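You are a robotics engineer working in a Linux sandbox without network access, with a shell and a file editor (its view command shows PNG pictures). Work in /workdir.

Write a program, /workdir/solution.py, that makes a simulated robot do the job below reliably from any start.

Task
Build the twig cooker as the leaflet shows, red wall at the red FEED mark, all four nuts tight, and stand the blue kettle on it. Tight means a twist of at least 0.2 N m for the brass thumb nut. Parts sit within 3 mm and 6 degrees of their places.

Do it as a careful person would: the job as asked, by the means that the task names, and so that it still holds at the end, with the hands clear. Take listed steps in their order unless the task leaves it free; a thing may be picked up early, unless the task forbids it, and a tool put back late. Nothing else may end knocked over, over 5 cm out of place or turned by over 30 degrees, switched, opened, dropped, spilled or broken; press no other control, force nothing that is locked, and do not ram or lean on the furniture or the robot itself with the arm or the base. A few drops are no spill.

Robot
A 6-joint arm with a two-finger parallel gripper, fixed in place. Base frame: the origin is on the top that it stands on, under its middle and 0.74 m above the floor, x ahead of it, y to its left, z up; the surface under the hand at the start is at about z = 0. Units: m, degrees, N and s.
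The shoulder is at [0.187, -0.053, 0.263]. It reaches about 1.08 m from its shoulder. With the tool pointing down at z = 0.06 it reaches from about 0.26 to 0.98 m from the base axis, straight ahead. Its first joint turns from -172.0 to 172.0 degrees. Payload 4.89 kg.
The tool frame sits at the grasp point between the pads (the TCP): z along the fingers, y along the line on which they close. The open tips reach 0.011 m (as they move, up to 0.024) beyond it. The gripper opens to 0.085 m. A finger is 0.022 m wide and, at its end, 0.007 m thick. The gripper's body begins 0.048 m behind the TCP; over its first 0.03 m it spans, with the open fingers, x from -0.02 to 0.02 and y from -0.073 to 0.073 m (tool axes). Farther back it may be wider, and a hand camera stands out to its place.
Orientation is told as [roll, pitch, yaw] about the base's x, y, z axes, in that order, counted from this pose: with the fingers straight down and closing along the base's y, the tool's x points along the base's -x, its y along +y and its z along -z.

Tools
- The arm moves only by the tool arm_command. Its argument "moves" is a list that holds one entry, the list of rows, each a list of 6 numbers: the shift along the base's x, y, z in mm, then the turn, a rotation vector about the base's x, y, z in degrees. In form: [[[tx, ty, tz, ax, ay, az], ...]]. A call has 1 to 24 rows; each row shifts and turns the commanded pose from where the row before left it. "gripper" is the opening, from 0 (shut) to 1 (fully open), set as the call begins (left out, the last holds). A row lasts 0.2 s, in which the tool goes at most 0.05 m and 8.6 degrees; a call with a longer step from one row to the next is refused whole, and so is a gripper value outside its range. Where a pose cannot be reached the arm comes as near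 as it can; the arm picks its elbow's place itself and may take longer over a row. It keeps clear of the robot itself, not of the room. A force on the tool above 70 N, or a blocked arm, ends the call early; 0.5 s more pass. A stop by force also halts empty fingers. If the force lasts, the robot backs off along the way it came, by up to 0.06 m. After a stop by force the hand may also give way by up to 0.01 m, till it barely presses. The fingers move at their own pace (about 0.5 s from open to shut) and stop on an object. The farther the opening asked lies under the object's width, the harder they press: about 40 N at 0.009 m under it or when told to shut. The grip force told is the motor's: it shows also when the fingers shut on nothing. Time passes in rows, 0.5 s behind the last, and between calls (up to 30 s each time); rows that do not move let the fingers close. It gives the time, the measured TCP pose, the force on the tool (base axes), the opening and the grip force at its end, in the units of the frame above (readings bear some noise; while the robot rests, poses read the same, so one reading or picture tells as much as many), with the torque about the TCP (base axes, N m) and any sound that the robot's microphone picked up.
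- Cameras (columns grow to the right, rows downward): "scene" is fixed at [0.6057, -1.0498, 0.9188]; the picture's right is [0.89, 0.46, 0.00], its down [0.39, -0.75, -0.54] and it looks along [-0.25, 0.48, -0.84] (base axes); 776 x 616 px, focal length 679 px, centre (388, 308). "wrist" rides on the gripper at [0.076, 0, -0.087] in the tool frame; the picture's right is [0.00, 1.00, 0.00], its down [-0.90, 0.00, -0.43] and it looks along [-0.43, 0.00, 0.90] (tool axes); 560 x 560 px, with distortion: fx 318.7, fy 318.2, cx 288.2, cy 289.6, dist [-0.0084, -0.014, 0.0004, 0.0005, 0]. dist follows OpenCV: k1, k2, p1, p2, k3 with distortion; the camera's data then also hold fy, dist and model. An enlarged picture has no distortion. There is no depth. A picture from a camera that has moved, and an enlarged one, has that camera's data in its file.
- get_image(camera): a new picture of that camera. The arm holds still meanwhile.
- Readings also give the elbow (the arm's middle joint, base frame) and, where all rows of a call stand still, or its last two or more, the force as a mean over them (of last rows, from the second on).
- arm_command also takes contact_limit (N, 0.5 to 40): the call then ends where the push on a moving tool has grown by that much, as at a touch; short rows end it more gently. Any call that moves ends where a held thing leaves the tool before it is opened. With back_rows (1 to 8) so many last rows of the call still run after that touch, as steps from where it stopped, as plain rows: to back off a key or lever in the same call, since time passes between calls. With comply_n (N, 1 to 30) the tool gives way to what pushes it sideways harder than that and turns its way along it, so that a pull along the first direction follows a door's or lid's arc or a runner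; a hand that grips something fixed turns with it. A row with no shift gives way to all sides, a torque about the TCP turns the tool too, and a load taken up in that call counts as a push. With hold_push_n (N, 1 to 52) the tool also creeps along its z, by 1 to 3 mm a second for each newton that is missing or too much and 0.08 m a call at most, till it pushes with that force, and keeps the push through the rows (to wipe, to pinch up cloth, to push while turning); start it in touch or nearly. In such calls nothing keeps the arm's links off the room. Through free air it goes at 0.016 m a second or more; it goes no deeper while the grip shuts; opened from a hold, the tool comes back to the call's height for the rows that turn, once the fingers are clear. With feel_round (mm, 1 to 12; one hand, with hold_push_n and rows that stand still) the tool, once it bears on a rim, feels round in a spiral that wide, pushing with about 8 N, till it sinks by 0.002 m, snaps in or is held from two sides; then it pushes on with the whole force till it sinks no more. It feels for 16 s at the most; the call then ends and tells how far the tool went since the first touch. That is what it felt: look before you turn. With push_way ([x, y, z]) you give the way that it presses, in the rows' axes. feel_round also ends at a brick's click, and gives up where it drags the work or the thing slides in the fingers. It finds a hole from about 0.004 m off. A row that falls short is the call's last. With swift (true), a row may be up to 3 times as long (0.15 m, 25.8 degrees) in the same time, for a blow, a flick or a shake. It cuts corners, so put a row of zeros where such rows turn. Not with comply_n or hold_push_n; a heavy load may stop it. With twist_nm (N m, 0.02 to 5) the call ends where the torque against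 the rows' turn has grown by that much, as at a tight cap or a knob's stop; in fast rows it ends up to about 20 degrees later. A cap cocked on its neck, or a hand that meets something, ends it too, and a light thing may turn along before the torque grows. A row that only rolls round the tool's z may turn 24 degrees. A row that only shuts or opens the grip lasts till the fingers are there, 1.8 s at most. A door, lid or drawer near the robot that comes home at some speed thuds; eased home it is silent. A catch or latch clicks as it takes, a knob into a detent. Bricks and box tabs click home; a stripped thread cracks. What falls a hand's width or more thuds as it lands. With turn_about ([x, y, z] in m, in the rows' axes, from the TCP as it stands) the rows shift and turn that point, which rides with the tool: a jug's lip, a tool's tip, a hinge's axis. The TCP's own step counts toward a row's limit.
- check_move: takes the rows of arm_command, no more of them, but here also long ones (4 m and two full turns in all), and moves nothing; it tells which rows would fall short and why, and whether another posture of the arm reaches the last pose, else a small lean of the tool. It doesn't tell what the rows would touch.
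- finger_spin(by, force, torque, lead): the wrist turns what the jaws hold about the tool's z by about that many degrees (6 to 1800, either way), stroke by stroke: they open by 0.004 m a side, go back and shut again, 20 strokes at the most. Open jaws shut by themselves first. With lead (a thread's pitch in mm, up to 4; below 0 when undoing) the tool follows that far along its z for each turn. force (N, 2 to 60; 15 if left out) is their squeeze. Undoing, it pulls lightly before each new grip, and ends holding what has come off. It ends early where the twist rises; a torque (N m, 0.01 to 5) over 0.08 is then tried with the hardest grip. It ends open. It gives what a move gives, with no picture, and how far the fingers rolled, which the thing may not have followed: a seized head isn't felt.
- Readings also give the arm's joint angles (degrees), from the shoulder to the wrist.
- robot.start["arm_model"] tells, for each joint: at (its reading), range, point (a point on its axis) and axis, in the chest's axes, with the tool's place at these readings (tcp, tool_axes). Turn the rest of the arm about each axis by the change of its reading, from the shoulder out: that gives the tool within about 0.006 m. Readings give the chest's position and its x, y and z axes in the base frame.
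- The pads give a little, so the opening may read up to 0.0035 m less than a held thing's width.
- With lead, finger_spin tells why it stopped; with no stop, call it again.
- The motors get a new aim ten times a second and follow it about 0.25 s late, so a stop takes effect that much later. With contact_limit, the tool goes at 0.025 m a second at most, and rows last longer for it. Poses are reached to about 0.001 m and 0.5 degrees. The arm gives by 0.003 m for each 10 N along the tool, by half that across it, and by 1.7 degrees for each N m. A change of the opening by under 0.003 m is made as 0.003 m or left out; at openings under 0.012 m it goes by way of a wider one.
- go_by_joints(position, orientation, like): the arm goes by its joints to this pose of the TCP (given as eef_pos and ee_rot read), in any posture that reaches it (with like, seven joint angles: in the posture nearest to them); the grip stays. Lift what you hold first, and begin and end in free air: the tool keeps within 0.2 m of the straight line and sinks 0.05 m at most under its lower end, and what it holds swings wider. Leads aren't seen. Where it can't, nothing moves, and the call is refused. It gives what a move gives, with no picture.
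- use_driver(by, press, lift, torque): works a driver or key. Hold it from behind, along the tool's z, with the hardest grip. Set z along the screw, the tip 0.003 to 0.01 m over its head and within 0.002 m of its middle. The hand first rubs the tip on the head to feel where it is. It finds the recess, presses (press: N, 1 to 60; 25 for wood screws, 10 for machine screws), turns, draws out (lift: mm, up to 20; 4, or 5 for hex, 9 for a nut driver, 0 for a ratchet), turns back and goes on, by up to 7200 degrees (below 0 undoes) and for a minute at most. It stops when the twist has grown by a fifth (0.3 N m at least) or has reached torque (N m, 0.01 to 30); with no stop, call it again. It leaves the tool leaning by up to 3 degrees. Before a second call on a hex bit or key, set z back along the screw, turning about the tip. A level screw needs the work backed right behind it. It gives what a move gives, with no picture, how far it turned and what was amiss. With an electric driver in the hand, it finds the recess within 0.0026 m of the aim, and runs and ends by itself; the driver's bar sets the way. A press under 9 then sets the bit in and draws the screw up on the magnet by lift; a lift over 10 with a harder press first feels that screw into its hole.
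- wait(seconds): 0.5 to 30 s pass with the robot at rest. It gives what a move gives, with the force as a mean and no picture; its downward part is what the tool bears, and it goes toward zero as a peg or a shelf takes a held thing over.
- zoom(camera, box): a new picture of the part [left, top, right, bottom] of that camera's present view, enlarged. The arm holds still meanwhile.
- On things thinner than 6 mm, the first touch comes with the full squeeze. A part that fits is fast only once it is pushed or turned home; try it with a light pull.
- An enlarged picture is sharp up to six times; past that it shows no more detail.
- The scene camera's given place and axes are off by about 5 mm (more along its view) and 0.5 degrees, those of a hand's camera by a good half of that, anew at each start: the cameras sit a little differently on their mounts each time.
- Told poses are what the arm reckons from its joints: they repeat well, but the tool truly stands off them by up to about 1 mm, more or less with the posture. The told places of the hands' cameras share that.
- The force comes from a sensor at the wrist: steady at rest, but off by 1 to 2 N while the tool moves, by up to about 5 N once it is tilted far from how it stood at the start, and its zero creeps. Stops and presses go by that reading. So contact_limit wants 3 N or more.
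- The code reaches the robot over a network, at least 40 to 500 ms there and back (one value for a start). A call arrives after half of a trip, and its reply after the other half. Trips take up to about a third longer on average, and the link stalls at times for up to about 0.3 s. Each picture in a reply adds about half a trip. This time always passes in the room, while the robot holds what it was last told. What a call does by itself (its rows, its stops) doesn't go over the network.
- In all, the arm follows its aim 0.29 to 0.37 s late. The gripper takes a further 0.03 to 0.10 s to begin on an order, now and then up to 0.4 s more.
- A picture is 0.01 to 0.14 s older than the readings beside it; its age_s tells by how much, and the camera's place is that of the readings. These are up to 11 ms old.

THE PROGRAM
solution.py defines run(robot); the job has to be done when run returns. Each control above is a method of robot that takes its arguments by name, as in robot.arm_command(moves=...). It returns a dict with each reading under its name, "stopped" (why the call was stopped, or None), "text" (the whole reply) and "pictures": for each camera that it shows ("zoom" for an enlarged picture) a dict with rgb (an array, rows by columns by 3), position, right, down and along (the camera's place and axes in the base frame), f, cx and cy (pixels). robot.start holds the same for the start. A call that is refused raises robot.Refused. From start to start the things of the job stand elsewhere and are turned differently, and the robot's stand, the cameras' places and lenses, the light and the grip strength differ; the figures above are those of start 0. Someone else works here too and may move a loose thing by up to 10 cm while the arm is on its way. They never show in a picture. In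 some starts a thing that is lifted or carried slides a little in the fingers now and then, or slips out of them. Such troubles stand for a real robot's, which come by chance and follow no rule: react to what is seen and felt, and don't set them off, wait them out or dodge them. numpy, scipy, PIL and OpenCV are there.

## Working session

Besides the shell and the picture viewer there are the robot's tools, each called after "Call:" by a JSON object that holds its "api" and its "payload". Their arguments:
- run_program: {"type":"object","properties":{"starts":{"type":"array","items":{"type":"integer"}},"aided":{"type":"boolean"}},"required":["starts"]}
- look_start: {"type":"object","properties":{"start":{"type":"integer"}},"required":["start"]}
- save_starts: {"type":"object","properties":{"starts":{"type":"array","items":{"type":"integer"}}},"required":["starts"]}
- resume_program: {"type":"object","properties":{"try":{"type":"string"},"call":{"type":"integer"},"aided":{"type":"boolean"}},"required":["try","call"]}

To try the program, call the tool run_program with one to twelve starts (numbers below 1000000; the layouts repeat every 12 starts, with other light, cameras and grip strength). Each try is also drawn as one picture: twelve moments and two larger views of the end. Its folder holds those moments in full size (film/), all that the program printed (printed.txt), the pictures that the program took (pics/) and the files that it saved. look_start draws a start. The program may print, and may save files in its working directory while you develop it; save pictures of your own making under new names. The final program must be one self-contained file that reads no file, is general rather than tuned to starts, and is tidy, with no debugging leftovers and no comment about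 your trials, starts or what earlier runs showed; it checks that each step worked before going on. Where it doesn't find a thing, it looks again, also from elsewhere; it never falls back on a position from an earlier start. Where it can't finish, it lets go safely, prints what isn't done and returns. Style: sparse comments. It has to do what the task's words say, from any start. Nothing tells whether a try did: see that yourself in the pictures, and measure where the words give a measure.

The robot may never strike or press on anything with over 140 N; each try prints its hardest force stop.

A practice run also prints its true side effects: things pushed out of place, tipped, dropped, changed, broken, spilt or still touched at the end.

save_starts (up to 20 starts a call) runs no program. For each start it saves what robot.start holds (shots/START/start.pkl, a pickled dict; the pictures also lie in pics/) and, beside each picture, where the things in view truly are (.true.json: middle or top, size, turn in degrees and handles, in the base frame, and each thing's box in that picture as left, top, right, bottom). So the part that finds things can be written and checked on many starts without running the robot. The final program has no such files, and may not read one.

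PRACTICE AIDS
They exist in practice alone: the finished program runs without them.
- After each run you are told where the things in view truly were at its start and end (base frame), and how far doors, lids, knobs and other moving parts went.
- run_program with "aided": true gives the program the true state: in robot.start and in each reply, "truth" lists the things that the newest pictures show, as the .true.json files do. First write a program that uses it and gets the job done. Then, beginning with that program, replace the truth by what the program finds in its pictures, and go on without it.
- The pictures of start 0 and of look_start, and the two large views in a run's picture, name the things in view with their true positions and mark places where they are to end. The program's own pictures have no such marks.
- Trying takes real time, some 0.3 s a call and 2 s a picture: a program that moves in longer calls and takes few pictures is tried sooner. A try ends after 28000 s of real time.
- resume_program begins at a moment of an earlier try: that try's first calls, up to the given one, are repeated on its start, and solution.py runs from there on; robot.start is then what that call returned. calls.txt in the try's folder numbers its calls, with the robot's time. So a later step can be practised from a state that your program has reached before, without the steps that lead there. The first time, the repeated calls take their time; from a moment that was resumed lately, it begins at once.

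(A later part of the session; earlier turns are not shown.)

```bash
cd /workdir && cat src/d_arm.py src/a_geo.py src/dev.py
```

```text
SHOULDER = np.array([0.06, 0, 0.263])
MAST = -106.5  # past this angle of the first joint the forearm may meet the mast on the robot's stand


def wrist_of(T):
    """First joint, the axis of the arm's bends, and the way from the fourth joint to the fifth for a tool pose."""
    wrist = T[:3, 3] - 0.242 * T[:3, 2] - SHOULDER
    first = np.arctan2(wrist[1], wrist[0]) - np.arcsin(min(1, 0.134 / norm(wrist[:2])))
    side = np.array([-np.sin(first), np.cos(first), 0])
    out = np.cross(T[:3, 2], side)
    return first, side, out / norm(out)


def posture(T):
    """First joint, distance from shoulder to wrist, and last joint for a tool pose."""
    first, side, out = wrist_of(T)
    last = np.arctan2(T[:3, 1] @ out, -T[:3, 0] @ out)
    return np.degrees(first), norm(wrist_joints(T)[-1] - SHOULDER), np.degrees(last)


def wrist_joints(T):
    _, side, out = wrist_of(T)
    return T[:3, 3] - np.cumsum([0.242 * T[:3, 2], 0.1 * out, 0.134 * side], axis=0)


def in_reach(T):
    first, stretch, last = posture(T)
    return first > MAST and 0.17 < stretch < 0.808 and abs(last) < 160 and norm((wrist_joints(T)[0] - SHOULDER)[:2]) > 0.255


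def raised(T, height):
    """T lifted to that height, or as near as the arm stretches."""
    lifted = (moved(T, UP * lift) for lift in np.arange(height - T[2, 3], 0, -0.005))
    return next((A for A in lifted if posture(A)[1] < 0.81), T)


def swung(T, angle):
    return pose(*SHOULDER, angle) @ pose(*-SHOULDER) @ T


def eased(T, ends):
    """A pose on the way between two ends, kept off the mast and within the arm's stretch as well as they are."""
    (first, *firsts), (stretch, *stretches), _ = zip(*map(posture, [T, *ends]))
    inward = -T[:3, 3] * (1, 1, 0) / norm(T[:2, 3])
    return swung(moved(T, inward * max(0, stretch - max(0.81, *stretches))), max(0, min(MAST, *firsts) - first))


def to_polar(T):
    """Distance, bearing and height of the tool, its yaw counted the way that the last joint turns, and its lean."""
    axis = np.cross(-UP, T[:3, 2])
    lean = axis / (norm(axis) + 1e-12) * np.arccos(np.clip(-T[2, 2], -1, 1))
    yaw = yaw_of(inv(nudge(np.r_[0, 0, 0, lean])) @ T)
    first, _, last = posture(T)
    yaw += 360 * round((first - last - yaw) / 360)
    return np.r_[norm(T[:2, 3]), np.arctan2(T[1, 3], T[0, 3]), T[2, 3], yaw, apply(pose(yaw=-yaw), lean)]


def from_polar(c):
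    return pose(c[0] * np.cos(c[1]), c[0] * np.sin(c[1]), c[2], c[3]) @ nudge(np.r_[0, 0, 0, c[4:]]) @ DOWN


class Arm:
    def __init__(self, robot):
        self.robot, self.mount = robot, np.eye(4)
        self.note(robot.start)

    def note(self, reply):
        roll, pitch, yaw = reply['ee_rot']
        self.at = pose(*reply['eef_pos'], yaw, pitch, roll) @ DOWN
        self.force, self.width = np.array(reply['wrist_force']), reply['grip_width']
        self.reply = reply
        return reply.get('stopped')

    def send(self, rows, **options):
        for i in range(0, len(rows), 24):
            stopped = self.note(self.robot.arm_command(moves=[np.array(rows[i:i + 24], float).tolist()], **options))
            log('send', len(rows[i:i + 24]), options, self.at[:3, 3], 'F', self.force, 'M', self.reply['torque'], 'w', self.width, 'stop', stopped)  # DEV
            if stopped:
                return stopped
        return None

    def rows_to(self, T, pace):
        a, b = to_polar(self.at), to_polar(T)
        d = b - a
        way, turn = norm([d[0], d[1] * max(a[0], b[0]), d[2]]), abs(d[3]) + np.degrees(norm(d[4:]))
        n = int(max(way / pace, turn / 7.5)) + 1
        while True:
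            steps = np.r_[0.5, np.ones(n), 0.5] if n > 2 else np.ones(n)
            path = [self.at] + [eased(from_polar(a + d * t), (self.at, T)) for t in np.cumsum(steps) / steps.sum()]
            rows = np.array([np.r_[(B - A)[:3, 3] * 1000, turn_between(A, B)] for A, B in zip(path, path[1:])])
            if n > 200 or (norm(rows.reshape(-1, 2, 3), axis=2) < (48, 8.4)).all():
                return rows
            n += 1

    def go(self, T, pace=0.035, **options):
        for _ in range(4):
            stopped = self.send(self.rows_to(T, pace), **options)
            if stopped:
                break
            if norm(self.at[:3, 3] - T[:3, 3]) < 0.005 and norm(turn_between(self.at, T)) < 2:
                return
        raise Trouble(f'the arm did not get to {T[:3, 3].round(3)}: {stopped}')

    def rise(self, height):
        """Goes up, and swings away from the mast."""
        while True:
            self.move(UP * max(0, height - self.at[2, 3]), 0.035)
            if posture(self.at)[0] > MAST + 3:
                return
            self.go(swung(self.at, 3))

    def travel(self, T, height, **options):
        """Up to height, across and down."""
        start, end = raised(self.at, height), raised(T, height)
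        if start[2, 3] > self.at[2, 3] + 0.003:
            self.go(start)
        self.go(end, **options)
        if end[2, 3] > T[2, 3] + 0.001:
            self.go(T)

    def shift(self, way, step, **options):
        n = int(np.ceil(norm(way) / step - 1e-6)) or 1
        return self.send([np.r_[np.array(way) * 1000 / n, 0, 0, 0]] * n, **options)

    def move(self, way, step):
        stopped = self.shift(way, step)
        if stopped:
            raise Trouble(stopped)

    def roll(self, angle, first=(0, 0, 0), sink=0.0, pace=23.5, **options):
        """Shifts by first while the fingers move, then turns about the tool's axis."""
        n = int(abs(angle) / pace) + 1
        rows = [np.r_[np.array(first) * 1000, 0, 0, 0]] * bool(np.any(first)) + [np.zeros(6)]
        return self.send(rows + [np.r_[0, 0, -sink * 1000 / n, self.at[:3, 2] * angle / n]] * n, **options)

    def line_up(self, T, point, within):
        """Brings a point that rides with the tool to its place, from above, so that the joints' play is taken up."""
        for tries in range(8):
            off, turn = apply(T, point) - apply(self.at, point), turn_between(self.at, T)
            if tries and norm(off[:2]) < within and norm(turn) < 0.35 and abs(off[2]) < 0.002:
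                break
            turn *= norm(turn) > 0.2
            off -= np.cross(np.radians(turn), self.at[:3, :3] @ point)
            gain = 1 if tries < 2 else 0.7
            first = np.r_[off * gain * 1000 + UP * 6, turn * gain]
            n = int(max(norm(first[:3]) / 30, norm(first[3:]) / 6)) + 1
            stopped = self.send([first / n] * n + [(0, 0, -2, 0, 0, 0)] * 3)
            if stopped:
                raise Trouble(stopped)
        log('lined up', tries, off * 1000, turn)  # DEV

    def grip(self, width):
        self.send([np.zeros(6)] * 2, gripper=float(np.clip(width / 0.085, 0, 1)))

    def look(self, points=None):
        """A picture from the hand, enlarged round the points."""
        box = [0, 0, 560, 560]
        if points is not None:
            q = apply(inv(self.at @ CAMERA), points)
            uv = np.clip(q[:, :2] / np.maximum(q[:, 2:], 0.01) * 319 + 289, 0, 560)
            half = np.clip(np.ptp(uv, axis=0).max() / 2 + 14, 60, 280)
            middle = np.clip((uv.min(0) + uv.max(0)) / 2, half, 560 - half)
            box = [int(v) for v in np.r_[middle - half, middle + half]]
        if box[2] - box[0] > 500:
            picture = self.robot.get_image(camera='wrist')['pictures']['wrist']
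        else:
            picture = self.robot.zoom(camera='wrist', box=box)['pictures']['zoom']
        keep(picture, self)  # DEV
        return View(picture, self.mount).past(self.at, hand_boxes(self.width)[:-2])

    def sight(self, point, distance, last=None, tip=0):
        """The handiest tool pose from which the camera sees the point from that far, the last joint near last."""
        last = posture(self.at)[2] if last is None else last
        bearing, options = np.degrees(np.arctan2(point[1], point[0] - 0.06)), []
        for lean in (0, 15, -15, 30, -30, 45):
            for turn in range(-150, 151, 15):
                T = pose(*point, bearing, -lean) @ pose(yaw=-15 - turn, pitch=-tip) @ DOWN
                T = T @ pose(pitch=-14) @ pose(z=-distance) @ pose(pitch=14) @ pose(*-CAMERA[:3, 3])
                if in_reach(T):
                    options.append((abs(lean) / 15 + abs(posture(T)[2] - last) / 50, T))
        if not options:
            raise Trouble(f'the camera cannot be brought over {point.round(2)}')
        return min(options, key=lambda option: option[0])[1]


"""Builds the twig cooker as its leaflet shows and stands the kettle on it.

Poses are 4 x 4 matrices in the base frame. A part's frame lies at the middle of its underside.
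"""
import copy
from dataclasses import dataclass
from functools import cache

import cv2
import numpy as np
from scipy.ndimage import gaussian_filter1d
from scipy.spatial import ConvexHull, KDTree
from scipy.spatial.transform import Rotation

UP = np.array([0.0, 0.0, 1.0])


class Trouble(Exception):
    """A step did not work."""


def pose(x=0.0, y=0.0, z=0.0, yaw=0.0, pitch=0.0, roll=0.0):
    T = np.eye(4)
    T[:3, :3] = Rotation.from_euler('xyz', [roll, pitch, yaw], degrees=True).as_matrix()
    T[:3, 3] = x, y, z
    return T


def nudge(v):
    T = np.eye(4)
    T[:3, :3] = cv2.Rodrigues(np.array(v[3:6], float))[0]
    T[:3, 3] = v[:3]
    return T


def moved(T, shift):
    T = T.copy()
    T[:3, 3] += shift
    return T


def apply(T, points):
    return np.asarray(points, float) @ T[:3, :3].T + T[:3, 3]


def turn_between(A, B):
    return Rotation.from_matrix(B[:3, :3] @ A[:3, :3].T).as_rotvec(degrees=True)


def yaw_of(T):
    return np.degrees(np.arctan2(-T[0, 1], T[1, 1]))


def tilt_of(T):
    return np.degrees(np.arccos(np.clip(T[2, 2], -1, 1)))


def has_fallen(T):
    return tilt_of(T) > 15


def apart(A, B):
    return norm(A[:2, 3] - B[:2, 3])


def block(hx, hy, z0, z1, x=0.0, y=0.0):
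    return np.array([[(x - hx, y - hy, z0), (x + hx, y + hy, z1)]])


def hidden(points, eye, boxes):
    rays, behind = points - eye + 1e-9, np.zeros(points.shape[:-1], bool)
    for low, high in boxes:
        a, b = (low - eye) / rays, (high - eye) / rays
        behind |= np.minimum(a, b).max(-1) < np.minimum(np.maximum(a, b).min(-1), 1)
    return behind


def filled(boxes, pitch=0.012):
    """Points that fill the boxes."""
    grids = [np.meshgrid(*(np.linspace(a, b, int((b - a) / pitch) + 2) for a, b in zip(*box))) for box in boxes]
    return np.vstack([np.reshape(grid, (3, -1)).T for grid in grids])


inv, norm = np.linalg.inv, np.linalg.norm
DOWN = np.diag([-1.0, 1.0, -1.0, 1.0])
CAMERA = pose(0.076, 0, -0.087, pitch=-25.5) @ pose(yaw=90)


def hand_boxes(width):
    """Boxes in the tool frame that hold the fingers, the body and (last) the camera."""
    tip, h = 0.024 - 0.013 * (max(width, 0) / 0.085) ** 2.5, width / 2
    finger = [((-0.012, h, tip - 0.04), (0.012, h + 0.014, tip)),
              ((-0.016, h + 0.004, tip - 0.07), (0.016, h + 0.022, tip - 0.03)),
              ((-0.02, h * 0.6 + 0.001, -0.09), (0.02, h * 0.5 + 0.04, tip - 0.052)),
              ((-0.02, 0, -0.09), (0.02, 0.073, -0.054))]
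    other = [((a[0], -b[1], a[2]), (b[0], -a[1], b[2])) for a, b in finger]
    rest = [((-0.056, -0.038, -0.24), (0.038, 0.038, -0.075)), ((0.04, -0.013, -0.13), (0.1, 0.013, -0.083))]
    return np.array(finger + other + rest)


def clearance(tool, width, points):
    boxes, q = hand_boxes(width), apply(inv(tool), points)
    q = q[norm(q, axis=1) < 0.2, None]
    return np.maximum(boxes[:, 0] - q, q - boxes[:, 1]).max(2).min(initial=1.0)


import pickle, os, base64, warnings
warnings.simplefilter('ignore')
np.set_printoptions(precision=4, suppress=True, linewidth=200, legacy='1.25')
SHOTS = []
CALLS = [0, 0.0]
LOG = []


def log(*a):
    LOG.append(f'[{CALLS[0]} {CALLS[1]:.0f}s] ' + ' '.join(str(x) for x in a))


def show(T):
    return f'({T[0,3]*1000:.2f} {T[1,3]*1000:.2f} {T[2,3]*1000:.2f} | ' + ' '.join(f'{v:.2f}' for v in Rotation.from_matrix(T[:3, :3]).as_euler('xyz', degrees=True)) + ')'


def keep(picture, arm):
    d = {k: v for k, v in picture.items() if k != 'rgb'}
    SHOTS.append(dict(picture=d, mount=arm.mount, tool=arm.at, width=arm.width, call=CALLS[0], fits=[], jpg=cv2.imencode('.jpg', picture['rgb'], [cv2.IMWRITE_JPEG_QUALITY, 96, cv2.IMWRITE_JPEG_SAMPLING_FACTOR, 0x111111])[1]))


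TRUTH = []
HALF = dict(post=0.05, pan=0.012, grate=0.0135, wall=0.0495, plate=0.0093, nut=0.009, bar=0.012, kettle=0.06)


def tag(name, T, share=None, note=''):
    for key, half in HALF.items():
        things = [t for t in TRUTH if key in t['name'] and key in name]
        if things:
            c = apply(T, (0.0105 * (key == 'kettle'), 0, half))
            t = min(things, key=lambda t: norm(t['centre'] - c))
            note += f" TRUE {((t['centre'] - c) * 1000).round(1)} tilt {t['tilt']}"
    log('fit', name, show(T), share if share is None else round(share, 2), 'shot', len(SHOTS) - 1, note)
    if SHOTS:
        SHOTS[-1]['fits'].append((name, T, share))


class Counted:
    def __init__(self, robot):
        self._r = robot
        self.start, self.Refused = robot.start, robot.Refused

    def __getattr__(self, name):
        def call(**k):
            CALLS[0] += 1
            r = getattr(self._r, name)(**k)
            CALLS[1] = r.get('time_s', CALLS[1])
            if r.get('truth') is not None and r.get('pictures'):
                t = r['truth']
                if not TRUTH: log('truth format', str(t)[:300])
                if isinstance(t, dict): t = t.get('things') or [x for v in t.values() for x in (v['things'] if isinstance(v, dict) else v)]
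                TRUTH[:] = [x for x in t if 'centre' in x and 'tilt' in x]
            extra = [l for l in r['text'].split('\n') if l.split(':')[0] not in KNOWN]
            if extra and name not in ('zoom', 'get_image', 'check_move'):
                log('   >>', name, ' | '.join(extra)[:600])
            return r
        return call


KNOWN = {'time_s', 'eef_pos', 'ee_rot', 'wrist_force', 'torque', 'grip_width', 'gripper_force', 'joint angles', 'elbow', 'chest position', 'chest axes', "joints allow a turn about the tool's z of"}
STATES = {}


def checkpoint(job, k):
    log('CHECKPOINT', k)
    STATES[k] = pickle.dumps(dict(call=CALLS[0], mount=job.arm.mount, hearth=job.hearth, rack=job.rack, seen=[(p.name, T) for p, T in job.seen], loose=[(p.name, T) for p, T in job.loose], built=[(p.name, T) for p, T in job.built]))


def dump():
    pickle.dump(SHOTS, open('shots.pkl', 'wb'))
    pickle.dump(STATES, open('states.pkl', 'wb'))
    open('log.txt', 'w').write('\n'.join(LOG) + '\n')
```

```bash
cd /workdir && cat src/b_models.py src/c_vision.py src/c_search.py
```

```text
# Outlines. A row is a piece of edge: middle, run, outward direction, and the colour mix that is
# greater inside than outside (all zero: any contrast). They depend on the eye's place in the part's frame.

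GREY, STEEL, RED, BRASS, BLUE, LIGHT, ANY = np.array(
    [(-0.7, 0, 0.7), (0, 0, 1), (0.45, -0.9, 0.45), (0, 0.7, -0.7), (-0.5, 0, 0.5), (0.8, 0.8, 0.4), (0, 0, 0)])
ROD, ROD_TOP, FLOOR, POST_TOP, PLATE_TOP = 0.065, 0.129, 0.012, 0.112, 0.1145
RODS = [(-ROD, ROD), (ROD, ROD), (ROD, -ROD), (-ROD, -ROD)]


def line(a, b, out, hue, n):
    a, b = np.array(a, float), np.array(b, float)
    return np.c_[a + np.outer((np.arange(n) + 0.5) / n, b - a), np.tile(np.r_[(b - a) / n, out, hue], (n, 1))]


def ring(x, y, z, r, hue, n):
    a = (np.arange(n) + 0.5) * 2 * np.pi / n
    out = np.c_[np.cos(a), np.sin(a), 0 * a]
    return np.c_[out * r + (x, y, z), np.cross(UP, out) * 2 * np.pi * r / n, out, np.tile(hue, (n, 1))]


def rectangle(y, z, hx, hy, hue, nx, ny, part=0.9):
    return np.vstack([line((-hx * part, y + s * hy, z), (hx * part, y + s * hy, z), (0, s, 0), hue, nx) for s in (1, -1)]
                     + [line((s * hx, y - hy * part, z), (s * hx, y + hy * part, z), (s, 0, 0), hue, ny) for s in (1, -1)])


def tube(a, b, r, hue, n, eye):
    a, b = np.array(a, float), np.array(b, float)
    out = np.cross(b - a, eye - a)
    out /= norm(out)
    return np.vstack([line(a + s * r * out, b + s * r * out, s * out, hue, n) for s in (1, -1)])


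def facing(edges, eye):
    return ((eye - edges[:, :3]) * edges[:, 6:9]).sum(1) > 0


def lowered(edges, which, z):
    edges[which, 2] = z
    return edges


def turned(edges, T):
    return np.c_[apply(T, edges[:, :3]), edges[:, 3:6] @ T[:3, :3].T, edges[:, 6:9] @ T[:3, :3].T, edges[:, 9:]]


def posed(model, T):
    return lambda eye: turned(model(apply(inv(T), eye)), T)


def silhouette(solids, hue, eye):
    """The common outline of convex solids, each given by its corners."""
    axes = np.linalg.svd([solids[0].mean(0) - eye])[2]

    def flat(points):
        q = (points - eye) @ axes.T
        return q[:, 1:] / q[:, :1]

    hulls, edges = [ConvexHull(flat(corners)) for corners in solids], []
    for corners, hull in zip(solids, hulls):
        for a, b in corners[hull.simplices]:
            out = np.cross(b - a, a - eye)
            edges.append(line(a, b, out * np.sign(out @ (a - corners.mean(0))) / norm(out), hue, int(norm(b - a) / 0.004) + 1))
    edges = np.vstack(edges)
    depths = [(flat(edges[:, :3]) @ hull.equations[:, :2].T + hull.equations[:, 2]).max(1) for hull in hulls]
    return edges[np.min(depths, axis=0) > -1e-9]


def label_edges(eye):
    return rectangle(-0.0931, FLOOR, 0.0452, 0.01315, RED, 20, 6)


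def base_edges(eye):
    base = rectangle(-0.011, 0.01, 0.0881, 0.0991, GREY, 12, 12)
    return np.vstack([label_edges(eye), lowered(base, facing(base, eye), 0.005)])


def rod_edges(eye):
    edges = []
    for x, y in RODS:
        top = ring(x, y, 0.1287, 0.0021, STEEL, 12)
        edges += [tube((x, y, 0.119), (x, y, 0.127), 0.003, STEEL, 4, eye), top[(eye - (x, y, 0)) @ top[:, 6:9].T < -0.03]]
    return np.vstack(edges)


def hearth_edges(eye):
    return np.vstack([base_edges(eye), rod_edges(eye)])


def post_edges(eye):
    side = np.vstack([line((0.01, s * 0.0026, 0.1), (0.01, s * 0.009, 0.1), (1, 0, 0), STEEL, 2) for s in (1, -1)]
                     + [line((0.00325, -0.0025, 0.1), (0.00325, 0.0025, 0.1), (1, 0, 0), -STEEL, 2)])
    return np.vstack([turned(side, pose(yaw=a)) for a in (0, 90, 180, 270)])


def held_post_edges(eye):
    face = [line((0.01, y, 0.002), (0.01, y, 0.098), (0, np.sign(y), 0), ANY, n)
            for y, n in ((-0.01, 16), (0.01, 16), (-0.0016, 8), (0.0016, 8))]
    face += [line((0.01, s * 0.0024, z), (0.01, s * 0.0092, z), (0, 0, 1), ANY, 4) for s in (1, -1) for z in (0, 0.1)]
    face = turned(np.vstack(face), pose(yaw=90 * round(np.arctan2(eye[1], eye[0]) * 2 / np.pi)))
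    return np.vstack([face, post_edges(eye)]) if eye[2] > 0.135 else face


def fallen_post_edges(eye):
    """A post with a side up."""
    return turned(np.vstack([rectangle(y, 0.01, 0.05, 0.0042, STEEL, 12, 2) for y in (-0.0058, 0.0058)]), pose(z=0.05, pitch=90))


def pan_edges(eye):
    rim = ring(0, 0, 0.024, 0.0577, GREY, 48)
    return lowered(rim, facing(rim, eye), 0)


def pan_rim_edges(eye):
    return np.vstack([ring(0, 0, 0.024, 0.0577, ANY, 32), ring(0, 0, 0.024, 0.0547, -LIGHT, 40)])


def grate_edges(eye):
    holes = [ring(r * np.cos(a), r * np.sin(a), 0.009, 0.0042, -STEEL, 4)
             for n, r in ((14, 0.041), (8, 0.026)) for a in np.arange(n) * 2 * np.pi / n]
    return np.vstack([ring(0, 0, 0.009, 0.058, STEEL, 48)] + holes)


def sheet_edges(eye, hx, hy, top):
    """A sheet seen edge-on."""
    edges, end = [line((-hx * 0.9, s * hy, top), (hx * 0.9, s * hy, top), (0, s, 0), ANY, 20) for s in (1, -1)], np.sign(eye[0]) * hx
    if abs(eye[0]) > hx + 0.004:
        edges += [line((end, s * hy, 0), (end, s * hy, top), (0, s, 0), ANY, int(top / 0.02)) for s in (1, -1)]
    return np.vstack(edges)


def held_wall_edges(eye):
    return sheet_edges(eye, 0.0582, 0.00105, 0.099)


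def held_bar_edges(eye):
    return sheet_edges(eye, 0.06, 0.0015, 0.024)


def wall_edges(eye):
    return rectangle(0, 0.099, 0.0582, 0.00105, STEEL, 20, 2)


def feed_wall_edges(eye):
    top = rectangle(0, 0.099, 0.0582, 0.00105, RED, 20, 2)
    if abs(eye[1]) < 0.1 * eye[2]:
        return lowered(top, facing(top, eye) & (top[:, 7] != 0), 0)
    ends = [line((s * 0.0582, 0, 0.03), (s * 0.0582, 0, 0.096), (s, 0, 0), RED, 8) for s in (1, -1)]
    return np.vstack([top[top[:, 7] * eye[1] < 0], *ends])


def fallen_wall_edges(eye):
    ends = [line((s * 0.0582, 0, 0.005), (s * 0.0582, 0, 0.094), (s, 0, 0), GREY, 10) for s in (1, -1)]
    return np.vstack([line((-0.052, 0, 0), (0.052, 0, 0), (0, 0, -1), GREY, 12),
                      line((-0.052, 0, 0.0995), (0.052, 0, 0.0995), (0, 0, 1), STEEL, 12), *ends])


def plate_edges(eye):
    rim, flue = rectangle(0, 0.0022, 0.0781, 0.0781, GREY, 14, 14), ring(0, 0, 0, 0.0417, -GREY, 36)
    return np.vstack([lowered(rim, facing(rim, eye), 0), lowered(flue, facing(flue, eye), 0.019)])


def near_plate_edges(eye):
    rim, flue = rectangle(0, 0.0025, 0.078, 0.078, GREY, 14, 14), ring(0, 0, 0.0186, 0.04196, -LIGHT, 32)
    flue[facing(flue, eye), 9:] = ANY
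    return np.vstack([lowered(rim, facing(rim, eye), 0), flue, ring(0, 0, 0.0186, 0.04585, LIGHT, 32)]
                     + [ring(x, y, 0.0025, 0.00376, ANY, 6) for x, y in RODS])


def closed_edges(eye):
    """The cooker with its top plate on, in the hearth's frame."""
    return turned(near_plate_edges(eye - UP * POST_TOP)[:-24], pose(z=POST_TOP))


def nut_edges(eye):
    rim = ring(0, 0, 0.018, 0.01196, BRASS, 24)
    return np.vstack([rim[(rim[:, 6:9] @ eye < 0.06 * eye[2])], ring(0, 0, 0.018, 0.00333, -BRASS, 12)])


def fallen_nut_edges(eye):
    head, neck = (np.vstack([ring(0, 0, z, r, ANY, 20)[:, :3] for z in ends]) for r, ends in ((0.0124, (0.008, 0.0174)), (0.006, (0, 0.008))))
    edges, slant = [silhouette([head, neck], BRASS, eye)], (eye[2] - 0.009) / norm(eye)
    if abs(slant) > 0.4:
        edges.append(ring(0, 0, 0.018, 0.00333, -BRASS, 10) if slant > 0 else ring(0, 0, 0, 0.0041, -BRASS, 10))
    return np.vstack(edges)


def screwed_edges(eye):
    """The cooker with its nuts on, in the hearth's frame."""
    return np.vstack([turned(nut_edges(eye - (x, y, PLATE_TOP)), pose(x, y, PLATE_TOP)) for x, y in RODS])


def bar_edges(eye):
    return rectangle(0, 0.024, 0.06, 0.0015, STEEL, 20, 2)


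def notch_up(view, T):
    """Whether a bar's upper edge has a gap in its middle."""
    x = np.linspace(-0.009, 0.009, 37)
    shade = view.sample(view.project(apply(T, np.c_[x, 0 * x, 0 * x + 0.024]))[None])[0].sum(1)
    even = np.linspace(shade[:5].mean(), shade[-5:].mean(), len(x))
    log('notch', (shade / even)[::2].round(1))  # DEV
    return bool(np.sort(abs(shade / even - 1))[-4] > 0.25)


def kettle_edges(eye):
    body = ring(0, 0, 0.043, 0.0525, BLUE, 40)
    body[facing(body, eye), 9:] = ANY
    body = np.vstack([lowered(body, facing(body, eye), 0), ring(0, 0, 0.0643, 0.031, ANY, 20 if norm(eye) < 0.35 else 1)])
    return np.vstack([body[~hidden(body[:, :3], eye, block(0.04, 0.008, 0.105, 0.119))],
                      tube((-0.021, 0, 0.112), (0.021, 0, 0.112), 0.0069, -STEEL, 8, eye),
                      tube((0.057, 0, 0.041), (0.067, 0, 0.055), 0.0055, BLUE, 4, eye)])


class View:
    """A picture with its camera's pose, and with the things that hide part of it."""

    def __init__(self, picture, mount=np.eye(4)):
        rgb = picture['rgb']
        self.f, self.centre = picture['f'], np.array([picture['cx'], picture['cy']]) - 0.5
        if picture.get('dist') is not None:
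            K = np.array([[self.f, 0, self.centre[0]], [0, self.f, self.centre[1]], [0, 0, 1]])
            told = K * [1, 1, 1]
            told[1, 1] = picture.get('fy', self.f)
            rgb = cv2.undistort(rgb, told, np.array(picture['dist'], float), None, K)
        self.rgb = rgb.astype(np.float32)
        u, _, vt = np.linalg.svd(np.c_[picture['right'], picture['down'], picture['along']])
        self.told = np.eye(4)
        self.told[:3, :3], self.told[:3, 3] = u @ vt, picture['position']
        self.camera, self.blinds = self.told @ mount, []

    def past(self, T, boxes):
        view = copy.copy(self)
        view.blinds = self.blinds + [(inv(T), boxes)]
        return view

    def project(self, points, camera=None):
        camera = self.camera if camera is None else camera
        q = (points - camera[:3, 3]) @ camera[:3, :3]
        return q[..., :2] / np.maximum(q[..., 2:], 1e-3) * self.f + self.centre

    def sample(self, uv):
        uv = uv.astype(np.float32)
        return cv2.remap(self.rgb, uv[..., 0], uv[..., 1], cv2.INTER_LINEAR, borderMode=cv2.BORDER_REPLICATE)

    def sees(self, points):
        uv = self.project(points)
        seen = ((uv > 4) & (uv < np.array(self.rgb.shape[1::-1]) - 5)).all(-1)
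        for back, boxes in self.blinds:
            seen &= ~hidden(apply(back, points), apply(back, self.camera[:3, 3]), boxes)
        return seen

    def outline(self, model, T):
        edges = model(apply(inv(T), self.camera[:3, 3]))
        return edges[self.sees(apply(T, edges[:, :3]))]

    def match(self, edges, T, reach, steps):
        """For each piece of edge: the best step in the picture, its normal and weight, how far it was sought, and
        a millimetre in pixels. It is sought within reach, and no farther than the steps of the pose would move it."""
        points = apply(T, edges[:, :3])
        millimetre = self.f / 1000 / norm(points - self.camera[:3, 3], axis=1)
        uv, run, out = (self.project(apply(T, edges[:, :3] + d)) for d in (0, edges[:, 3:6] / 2, edges[:, 6:9] * 1e-4))
        run -= uv
        normal = run[:, ::-1] * (1, -1) / (norm(run, axis=1, keepdims=True) + 1e-9)
        normal *= np.sign(((out - uv) * normal).sum(1, keepdims=True))
        play = norm([((self.project(apply(T @ nudge(step), edges[:, :3])) - uv) * normal).sum(1) for step in np.diag(steps)], axis=0)
        near = np.maximum(np.minimum(reach * 1000 * millimetre, play), 2)
        across, along = np.arange(-int(near.max()) - 5, int(near.max()) + 5.1, 0.5), np.linspace(-0.8, 0.8, 7)
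        grid = uv[:, None, None] + across[:, None] * normal[:, None, None] + along[:, None, None] * run[:, None, None]
        profile = self.sample(grid.reshape(len(uv), -1, 2)).reshape(len(uv), len(along), -1, 3).mean(1)
        slope = -2 * gaussian_filter1d(profile, 1.8, axis=1, order=1)
        step = np.where(edges[:, 9:].any(1)[:, None], (slope * edges[:, None, 9:]).sum(2), norm(slope, axis=2) * 0.7)
        peak = (step[:, 1:-1] >= step[:, :-2]) & (step[:, 1:-1] > step[:, 2:])
        j = (peak * step[:, 1:-1].clip(0) ** 0.5 * np.exp(-(across[1:-1] / near[:, None]) ** 2)).argmax(1) + 1
        a, b, c = (step[np.arange(len(j)), j + k] for k in (-1, 0, 1))
        shift = across[j] + np.clip((a - c) / np.minimum(a - 2 * b + c, -1e-6) / 4, -0.5, 0.5)
        return uv + normal * shift[:, None], normal, np.clip((b - 1) / 3, 0, 1), near, millimetre


def fit(views, model, T, spread, reach=0.004, mount=None):
    """Lays a model's edges on the pictures' edges. spread: how far each of the pose's six freedoms may be off.

    Gives the pose and the share of the outline that was met; with mount, also fits the camera's mount.
    """
    spread = np.r_[spread[:3], np.radians(spread[3:])]
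    if mount is not None:
        spread = np.r_[spread, 0.003, 0.003, 0.005, 0.006, 0.006, 0.006]
    x, share = np.zeros(len(spread)), 0.0

    def misses(x):
        at, fix = T @ nudge(x * spread), None if mount is None else mount @ nudge((x * spread)[6:])
        return np.concatenate([((view.project(apply(at, points), None if fix is None else view.told @ fix) - uv) * normal).sum(1)
                               for view, points, uv, normal, *_ in found])

    for k in (1, 1, 0.6, 0.35, 0.2, 0.1, 0.1):
        at, found = T @ nudge(x * spread), []
        for view in views:
            edges = view.outline(model, at)
            if len(edges):
                found.append((view, edges[:, :3], *view.match(edges, at, reach * k, spread[:6] * 2.5 * k)))
        if sum(len(f[1]) for f in found) < 8:
            return (T, 0.0) if mount is None else (T, 0.0, mount)
        weight, near, millimetre = (np.concatenate([f[i] for f in found]) for i in (4, 5, 6))
        for _ in range(3):
            r = misses(x)
            J = np.array([(misses(x + d) - r) / 1e-3 for d in np.eye(len(x)) * 1e-3]).T
            w = weight / ((near / 3) ** 2 + r ** 2)
            x -= np.linalg.solve(J.T * w @ J + np.eye(len(x)), J.T * w @ r + x)
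        share = np.mean((abs(misses(x)) < np.maximum(1.5, 0.2 * millimetre)) & (weight > 0.2))
        if mount is not None:
            for view in views:
                view.camera = view.told @ mount @ nudge((x * spread)[6:])
    at = T @ nudge(x * spread)
    return (at, share) if mount is None else (at, share, mount @ nudge((x * spread)[6:]))


def search(views, model, area, half, period, count):
    """The upright poses where the model's outline, seen from above, best meets the pictures' edges.

    They lie within half (x, y) of the pose area, and their yaws span period degrees.
    """
    edges = model(np.array([0, 0.001, 10.0]))
    edges = edges[edges[:, 9:].any(1)]
    size = norm(edges[:, :2], axis=1).max()
    cell = np.clip(size / 36, 0.0015, 0.004)
    pad, (nx, ny) = int(size / cell) + 2, (2 * int(h / cell) + 1 for h in half)
    xs, ys = ((np.arange(n + 2 * pad) - n // 2 - pad) * cell for n in (nx, ny))

    @cache
    def slopes(z, hue):
        grid = apply(area, np.dstack(np.broadcast_arrays(xs, ys[:, None], z)))
        layers, eyes = [], np.zeros(grid.shape[:2], np.float32)
        for view in views:
            seen = cv2.resize(view.sees(grid[::6, ::6]).astype(np.float32), eyes.shape[::-1]) > 0.99
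            if seen.any():
                box = tuple(slice(i.min(), i.max() + 1) for i in np.nonzero(seen))
                top = cv2.GaussianBlur(view.sample(view.project(grid[box])) @ np.float32(hue), (0, 0), 0.7)
                gx, gy = (cv2.Sobel(top, -1, *d, scale=-0.125) for d in ((1, 0), (0, 1)))
                strength = np.hypot(gx, gy) + 1e-6
                layers.append((box, gx / strength, gy / strength, np.clip(strength / 5 - 0.2, 0, 1) * seen[box]))
                eyes += seen
        return layers, 255 / np.maximum(eyes, 1)

    @cache
    def response(z, hue, way):
        layers, scale = slopes(z, hue)
        total, c, s = np.zeros_like(scale), float(np.cos(way * np.pi / 8)), float(np.sin(way * np.pi / 8))
        for box, gx, gy, strength in layers:
            total[box] += cv2.dilate(np.clip((gx * c + gy * s) * 5 - 3.8, 0, 1) * strength, np.ones((2, 2)))
        return (total * scale).astype(np.uint16)

    best, yaws = np.zeros((ny, nx), np.uint16), np.zeros((ny, nx), np.float32)
    for yaw in np.arange(-period / 2, period / 2, min(10, np.degrees(1.5 * cell / size))):
        score = np.zeros((ny, nx), np.uint16)
        for edge in turned(edges, pose(yaw=yaw)):
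            j, i = np.rint(edge[:2] / cell + 0.5).astype(int) + pad
            out = np.cross(edge[3:6], UP)
            out *= np.sign(out @ edge[6:9])
            way = round(np.arctan2(out[1], out[0]) * 8 / np.pi) % 16
            score += response(round(edge[2], 3), tuple(edge[9:]), way)[i:i + ny, j:j + nx]
        yaws[score > best] = yaw
        best = np.maximum(best, score)
    found = []
    for _ in range(count):
        i, j = np.unravel_index(best.argmax(), best.shape)
        found.append((area @ pose(xs[j + pad], ys[i + pad], 0, yaws[i, j]), best[i, j] / 255 / len(edges)))
        cv2.circle(best, (int(j), int(i)), int(min(size, 0.02) / cell) + 2, 0, -1)
    return found
```

```bash
cd /workdir && cp -r src src_v4 && ls runs | tail -8 && cat dev/lg.py dev/sm.py dev/ov.py | head -120; grep -n "out of reach" runs/023*/log.txt | head -50
```

```text
022_start137
022_start139
023_start140
023_start141
023_start142
023_start143
023_start146
023_start150
"""lg.py RUN step[-step] [-s]: compact log of steps"""
import sys,re,glob
run=(glob.glob(f'/workdir/runs/{sys.argv[1]}') or glob.glob(f'/workdir/runs/{sys.argv[1]}*'))[0]
a,*b=sys.argv[2].split(':'); a=int(a); b=int(b[0]) if b else a
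k=-1
for l in open(run+'/log.txt'):
    m=re.search(r'CHECKPOINT (\d+)',l)
    if m: k=int(m.group(1))
    if not a<=k<=b: continue
    if 'mean force' in l and len(l)<75: continue
    if ('] send' in l and '-s' not in sys.argv and 'stop None' in l) or '>> arm_command stopped' in l or ('] spot' in l and '-p' not in sys.argv): continue
    l=re.sub(r'(\d+\.\d\d\d\d)\d+',r'\1',l.rstrip())
    if '] fit' in l and ('in hand' in l or 'placed' in l or 'hearth' in l): l=re.sub(r'\([^)]*\) ','',l,count=1)
    if '] send' in l and '-s' not in sys.argv: l=re.sub(r' w [\d.]+ stop.*',' STOP',l) if 'force on the tool changed' in l else l
    print(l[:int(sys.argv[-1]) if sys.argv[-1].isdigit() and len(sys.argv)>3 else 200])
"""sm.py RUNPREFIX: one line a try"""
import sys,glob,re
for run in sorted(glob.glob(f'/workdir/runs/{sys.argv[1]}_start*'),key=lambda r:int(r.split('start')[-1])):
    k=-1; ev=[]; t=0
    for l in open(run+'/log.txt'):
        m=re.search(r'CHECKPOINT (\d+)',l)
        if m: k=int(m.group(1))
        m=re.match(r'\[\d+ (\d+)s',l)
        if m: t=m.group(1)
        if '] send' in l and 'feel_round' in l: ev.append(f'{k}:feel')
        if 'TROUBLE' in l and 'other bar' not in l: ev.append(f'{k}:'+l.split('TROUBLE ')[1].strip().replace('the ','')[:44])
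        if 'NOTE' in l: ev.append(f'{k}:'+l.split('NOTE ')[1].strip()[:30])
        if 'Traceback' in l: ev.append('CRASH')
    out=[]
    for e in ev:
        if out and out[-1][0]==e: out[-1][1]+=1
        else: out.append([e,1])
    print(run.split('start')[-1],f'k={k} t={t}','; '.join(e+(f' x{n}' if n>1 else '') for e,n in out))
import sys,glob,pickle,importlib.util,numpy as np,cv2
def lib(path='/workdir/dev/cur.py'):
    sp=importlib.util.spec_from_file_location('s',path); m=importlib.util.module_from_spec(sp); sys.modules['s']=m; sp.loader.exec_module(m); return m
def folder(run):
    return (glob.glob(f'/workdir/runs/{run}') or glob.glob(f'/workdir/runs/{run}*'))[0]
def shots(run):
    run=folder(run)
    D=pickle.load(open(run+'/shots.pkl','rb'))
    if 'jpg' not in D[0]:
        for d,f in zip(D,[f for f in sorted(glob.glob(run+'/pics/*.png')) if not f.split('/')[-1].startswith('000')]): d['file']=f
    return D
def view(S,d,mount=None):
    rgb=cv2.imdecode(d['jpg'],1) if 'jpg' in d else cv2.imread(d['file'])[...,::-1].copy()
    return S.View(dict(d['picture'],rgb=rgb),d['mount'] if mount is None else mount).past(d['tool'],S.hand_boxes(d['width'])[:-2])
def draw(S,v,fits,gain=1.3,sc=1,text=''):
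    im=cv2.resize(np.clip(v.rgb*gain,0,255).astype(np.uint8),None,fx=sc,fy=sc,interpolation=cv2.INTER_CUBIC)
    for model,T in fits:
        E=v.outline(model,T)
        if not len(E): continue
        E=S.turned(E,T)
        for a,b in zip(v.project(E[:,:3]-E[:,3:6]*.2),v.project(E[:,:3]+E[:,3:6]*.2)):
            cv2.line(im,tuple(map(int,(a+.5)*sc*16-8)),tuple(map(int,(b+.5)*sc*16-8)),(0,255,0),1,cv2.LINE_AA,4)
    cv2.putText(im,text,(4,16),0,.5,(255,255,0),1,cv2.LINE_AA)
    return im[...,::-1]
def sheet(ims,out='/workdir/v/a.png',cols=3):
    h=max(i.shape[0] for i in ims); w=max(i.shape[1] for i in ims)
    ims=[np.pad(i,((0,h-i.shape[0]),(0,w-i.shape[1]),(0,0))) for i in ims]
    cols=min(cols,len(ims))
    while len(ims)%cols: ims.append(ims[0]*0)
    cv2.imwrite(out,np.vstack([np.hstack(ims[i:i+cols]) for i in range(0,len(ims),cols)]))
if __name__=='__main__':
    S=lib(); ims=[]; args=[a for a in sys.argv[1:] if a!='-n']; n=sum(a.isdigit() and not a.startswith('0') or a=='0' for a in args[1:])
    for k in args:
        if '_' in k or (len(k)==3 and k[0]=='0'): D=shots(k); continue
        d=D[int(k)]; v=view(S,d)
        f=[(getattr(S,m if m.endswith('_edges') else m+'_edges'),T) for m,T,_ in d['fits'] if hasattr(S,m+'_edges') or hasattr(S,m)]
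        ims.append(draw(S,v,[] if '-n' in sys.argv else f,text=k+' '+' '.join(f'{m} {s if s is None else round(s,2)}' for m,_,s in d['fits']),sc=1 if n<=6 else .75))
    sheet(ims,cols=3 if len(ims)<=6 else 4)
runs/023_start140/log.txt:1520:[785 1567s] TROUBLE the nut is out of reach
runs/023_start140/log.txt:1568:[793 1585s] TROUBLE the nut is out of reach
runs/023_start140/log.txt:1616:[801 1602s] TROUBLE the nut is out of reach
runs/023_start140/log.txt:1664:[809 1620s] TROUBLE the nut is out of reach
runs/023_start140/log.txt:1712:[817 1639s] TROUBLE the nut is out of reach
runs/023_start140/log.txt:1760:[825 1656s] TROUBLE the nut is out of reach
runs/023_start140/log.txt:1808:[833 1674s] TROUBLE the nut is out of reach
runs/023_start141/log.txt:1260:[685 1333s] TROUBLE the nut is out of reach
runs/023_start141/log.txt:1308:[693 1350s] TROUBLE the nut is out of reach
runs/023_start141/log.txt:1356:[701 1367s] TROUBLE the nut is out of reach
runs/023_start141/log.txt:1404:[709 1385s] TROUBLE the nut is out of reach
runs/023_start141/log.txt:1452:[717 1403s] TROUBLE the nut is out of reach
runs/023_start141/log.txt:1500:[725 1420s] TROUBLE the nut is out of reach
runs/023_start141/log.txt:1548:[733 1439s] TROUBLE the nut is out of reach
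runs/023_start141/log.txt:1596:[741 1456s] TROUBLE the nut is out of reach
runs/023_start141/log.txt:1644:[749 1473s] TROUBLE the nut is out of reach
runs/023_start141/log.txt:1692:[757 1489s] TROUBLE the nut is out of reach
runs/023_start141/log.txt:1740:[765 1506s] TROUBLE the nut is out of reach
runs/023_start141/log.txt:1788:[773 1524s] TROUBLE the nut is out of reach
runs/023_start143/log.txt:347:[229 415s] TROUBLE the vented wall is out of reach
runs/023_start146/log.txt:879:[533 1122s] TROUBLE the nut is out of reach
runs/023_start146/log.txt:922:[541 1139s] TROUBLE the nut is out of reach
runs/023_start146/log.txt:965:[549 1155s] TROUBLE the nut is out of reach
runs/023_start146/log.txt:1008:[557 1171s] TROUBLE the nut is out of reach
runs/023_start146/log.txt:1051:[565 1188s] TROUBLE the nut is out of reach
runs/023_start146/log.txt:1094:[573 1204s] TROUBLE the nut is out of reach
runs/023_start146/log.txt:1137:[581 1221s] TROUBLE the nut is out of reach
runs/023_start146/log.txt:1180:[589 1238s] TROUBLE the nut is out of reach
runs/023_start146/log.txt:1223:[597 1254s] TROUBLE the nut is out of reach
runs/023_start146/log.txt:1266:[605 1271s] TROUBLE the nut is out of reach
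runs/023_start146/log.txt:1309:[613 1288s] TROUBLE the nut is out of reach
runs/023_start146/log.txt:1320:[616 1297s]    >> arm_command out of reach, approached as far as the arm can: row 3 (row 3: joint 3 at its end (1 is at the shoulder); short by 0.017 m and 0.0 degrees)
```

```bash
cd /workdir && sed -n 335,375p runs/023_start143/log.txt | cut -c1-220; grep -n "spot vented" runs/023_start143/log.txt | head -20 | cut -c1-200
```

```text
[222 394s] send 24 {'contact_limit': 4} [ 0.3235 -0.576   0.2182] F [-0.2 -0.3 -0.6] M [0.03, -0.01, 0.01] w 0.0019 stop None
[223 400s] send 24 {'contact_limit': 4} [ 0.3236 -0.5763  0.1992] F [-0.2  0.1 -0.8] M [-0.01, -0.01, 0.01] w 0.0019 stop None
[224 404s] send 16 {'contact_limit': 8} [ 0.3236 -0.5761  0.1371] F [-0.4 -0.5 -0.6] M [0.07, -0.04, 0.02] w 0.0019 stop None
[225 409s] send 24 {'contact_limit': 6} [ 0.3236 -0.5761  0.113 ] F [-0.2  0.1 -0.4] M [-0.01, 0.0, 0.01] w 0.0019 stop None
[226 412s]    >> arm_command stopped in row 10: the force on the tool changed by as much as was asked; the commanded pose now lies on the row's line, as far along as the tool got
[226 412s] send 14 {'contact_limit': 6} [ 0.3236 -0.5761  0.1072] F [-1.  -0.4  1. ] M [0.12, -0.12, 0.02] w 0.0019 stop stopped in row 10: the force on the tool changed by as much as was asked; the commanded pose now li
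[226 412s] bottom (-65.17 0.20 11.54 | 0.15 0.03 -90.21)
[227 413s]    >> arm_command mean force: [-0.48, -0.66, 1.0]
[227 413s] send 2 {'gripper': 0.21176470588235294} [ 0.3236 -0.5761  0.1072] F [-0.6 -0.9  1. ] M [0.13, -0.08, 0.0] w 0.0179 stop None
[228 415s] send 5 {} [ 0.3236 -0.5761  0.1838] F [-0.2  0.2  0.5] M [-0.02, 0.01, 0.01] w 0.0179 stop None
[229 415s] fit wall_edges (322.68 -575.29 12.11 | 0.03 -0.12 25.38) 1.0 shot 74 placed (-0.42 0.14 -0.20 | -0.01 -0.08 -0.11) TRUE [ 0.4 -0.6  0.4] tilt 0
[229 415s] CHECKPOINT 8
[229 415s] TROUBLE the vented wall is out of reach
[230 416s] send 2 {} [ 0.3234 -0.5761  0.2036] F [-0.1 -0.3  0.2] M [0.06, 0.01, -0.02] w 0.0179 stop None
[231 416s] truth [('feed wall', [0.344, -0.736, 0.06], 94.0, 0), ('vented wall', [0.323, -0.576, 0.062], 25.0, 0), ('vented wall', [0.237, -0.544, 0.062], 115.0, 0), ('vented wall', [0.194, -0.748, 0.06], 94.0, 0), ('pot
[232 418s] send 2 {} [ 0.3237 -0.576   0.2604] F [-0.3 -0.4  0.1] M [0.06, -0.03, 0.0] w 0.0179 stop None
[233 421s] send 12 {} [ 0.5477 -0.8069  0.28  ] F [-0.9  1.7  2.2] M [-0.07, -0.09, 0.05] w 0.0179 stop None
[235 426s] send 19 {} [ 0.5134 -0.8241  0.2855] F [-0.9  1.7  2.1] M [-0.1, -0.06, 0.02] w 0.0179 stop None
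[237 429s] send 13 {} [ 0.4752 -0.8587  0.2889] F [-0.6  1.6  1.6] M [-0.14, 0.01, -0.05] w 0.0179 stop None
[238 429s] spot vented wall (527.07 -949.37 9.96 | 0.00 0.00 90.01) 0.16 0.29
[238 429s] spot vented wall (527.60 -926.47 9.97 | -0.00 -0.00 -90.68) 0.17 0.29
[238 429s] spot vented wall (495.55 -949.68 10.04 | 0.00 0.00 89.96) 0.17 0.29
[238 429s] spot vented wall (495.55 -901.10 10.03 | -0.00 -0.00 -89.95) 0.16 0.28
[238 429s] spot vented wall (495.53 -880.33 10.04 | 0.00 -0.00 90.10) 0.16 0.27
[238 429s] spot vented wall (495.01 -928.17 10.08 | 0.00 0.00 89.22) 0.16 0.27
[238 429s] spot vented wall (527.03 -970.74 9.96 | -0.00 -0.00 -89.86) 0.15 0.26
[238 429s] spot vented wall (542.51 -877.80 31.33 | 34.37 0.12 90.12) 0.16 0.23
[238 429s] spot vented wall (518.76 -964.37 30.94 | 34.00 -0.00 0.31) 0.09 0.17
[238 429s] spot vented wall (546.95 -942.78 27.76 | 32.62 -0.57 -90.35) 0.1 0.16
[238 429s] spot vented wall (547.45 -895.54 30.57 | 33.61 -0.06 -89.94) 0.1 0.16
[238 429s] spot vented wall (494.48 -964.52 30.95 | 34.00 0.01 0.38) 0.1 0.16
[238 429s] spot vented wall (528.45 -918.50 30.86 | 33.37 0.51 -95.93) 0.01 0.07
[238 429s] spot vented wall (533.96 -881.27 31.38 | 33.86 0.38 -93.43) 0.0 0.06
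[238 429s] NOTE examined vented wall []
[239 432s] send 1 {} [ 0.4754 -0.8589  0.3002] F [-1.1  1.5  1.6] M [-0.14, -0.08, -0.04] w 0.0179 stop None
[240 438s] send 24 {} [ 0.2248 -0.2024  0.3643] F [ 0.9 -1.6 -0.5] M [0.24, 0.16, -0.01] w 0.0179 stop None
[242 440s] send 7 {} [ 0.2601 -0.3348  0.3695] F [-0.4  0.1  0.6] M [-0.02, -0.03, 0.0] w 0.0179 stop None
[244 443s] send 11 {} [ 0.3864 -0.6118  0.3694] F [ 0.3 -0.2  0.6] M [0.02, 0.07, 0.01] w 0.0179 stop None
[246 445s] send 6 {} [ 0.44   -0.7372  0.3501] F [-1.   1.   1.8] M [-0.09, -0.09, 0.02] w 0.0179 stop None
[247 445s] spot feed wall (343.64 -735.02 11.14 | 0.00 -0.00 94.51) 0.98 1.33
[247 445s] spot feed wall (343.65 -735.11 11.12 | 0.00 0.00 94.53) 0.98 1.25
42:[26 40s] spot vented wall (292.38 -739.34 9.89 | 0.00 0.00 94.63) 1.0 1.48
43:[26 40s] spot vented wall (242.30 -742.49 9.97 | 0.00 0.00 93.65) 1.0 1.44
44:[26 40s] spot vented wall (342.13 -734.99 10.02 | 0.00 0.00 94.37) 0.91 1.32
45:[26 40s] spot vented wall (193.26 -747.35 10.12 | 0.00 -0.00 94.47) 0.58 0.93
46:[26 40s] spot vented wall (426.76 -733.41 9.96 | 0.00 -0.00 93.42) 0.65 0.92
47:[26 40s] spot vented wall (467.84 -730.07 9.97 | 0.00 0.00 94.60) 0.6 0.9
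48:[26 40s] spot vented wall (544.31 -715.37 9.99 | -0.00 -0.00 90.25) 0.48 0.65
49:[26 40s] spot vented wall (292.31 -739.36 9.88 | 0.00 0.00 94.46) 1.0 1.5
50:[26 40s] spot vented wall (242.54 -742.60 9.92 | 0.00 0.00 94.50) 0.99 1.45
51:[26 40s] spot vented wall (342.14 -734.99 10.02 | 0.00 0.00 94.33) 0.91 1.32
52:[26 40s] spot vented wall (243.83 -755.56 9.94 | 0.00 0.00 94.92) 0.91 1.29
53:[26 40s] spot vented wall (555.30 -929.64 10.02 | 0.00 -0.00 89.31) 0.83 1.22
54:[26 40s] spot vented wall (555.12 -951.26 10.00 | 0.00 -0.00 89.90) 0.82 1.21
55:[26 40s] spot vented wall (555.11 -977.72 10.05 | 0.00 0.00 90.04) 0.8 1.19
354:[238 429s] spot vented wall (527.07 -949.37 9.96 | 0.00 0.00 90.01) 0.16 0.29
355:[238 429s] spot vented wall (527.60 -926.47 9.97 | -0.00 -0.00 -90.68) 0.17 0.29
356:[238 429s] spot vented wall (495.55 -949.68 10.04 | 0.00 0.00 89.96) 0.17 0.29
357:[238 429s] spot vented wall (495.55 -901.10 10.03 | -0.00 -0.00 -89.95) 0.16 0.28
358:[238 429s] spot vented wall (495.53 -880.33 10.04 | 0.00 -0.00 90.10) 0.16 0.27
359:[238 429s] spot vented wall (495.01 -928.17 10.08 | 0.00 0.00 89.22) 0.16 0.27
```

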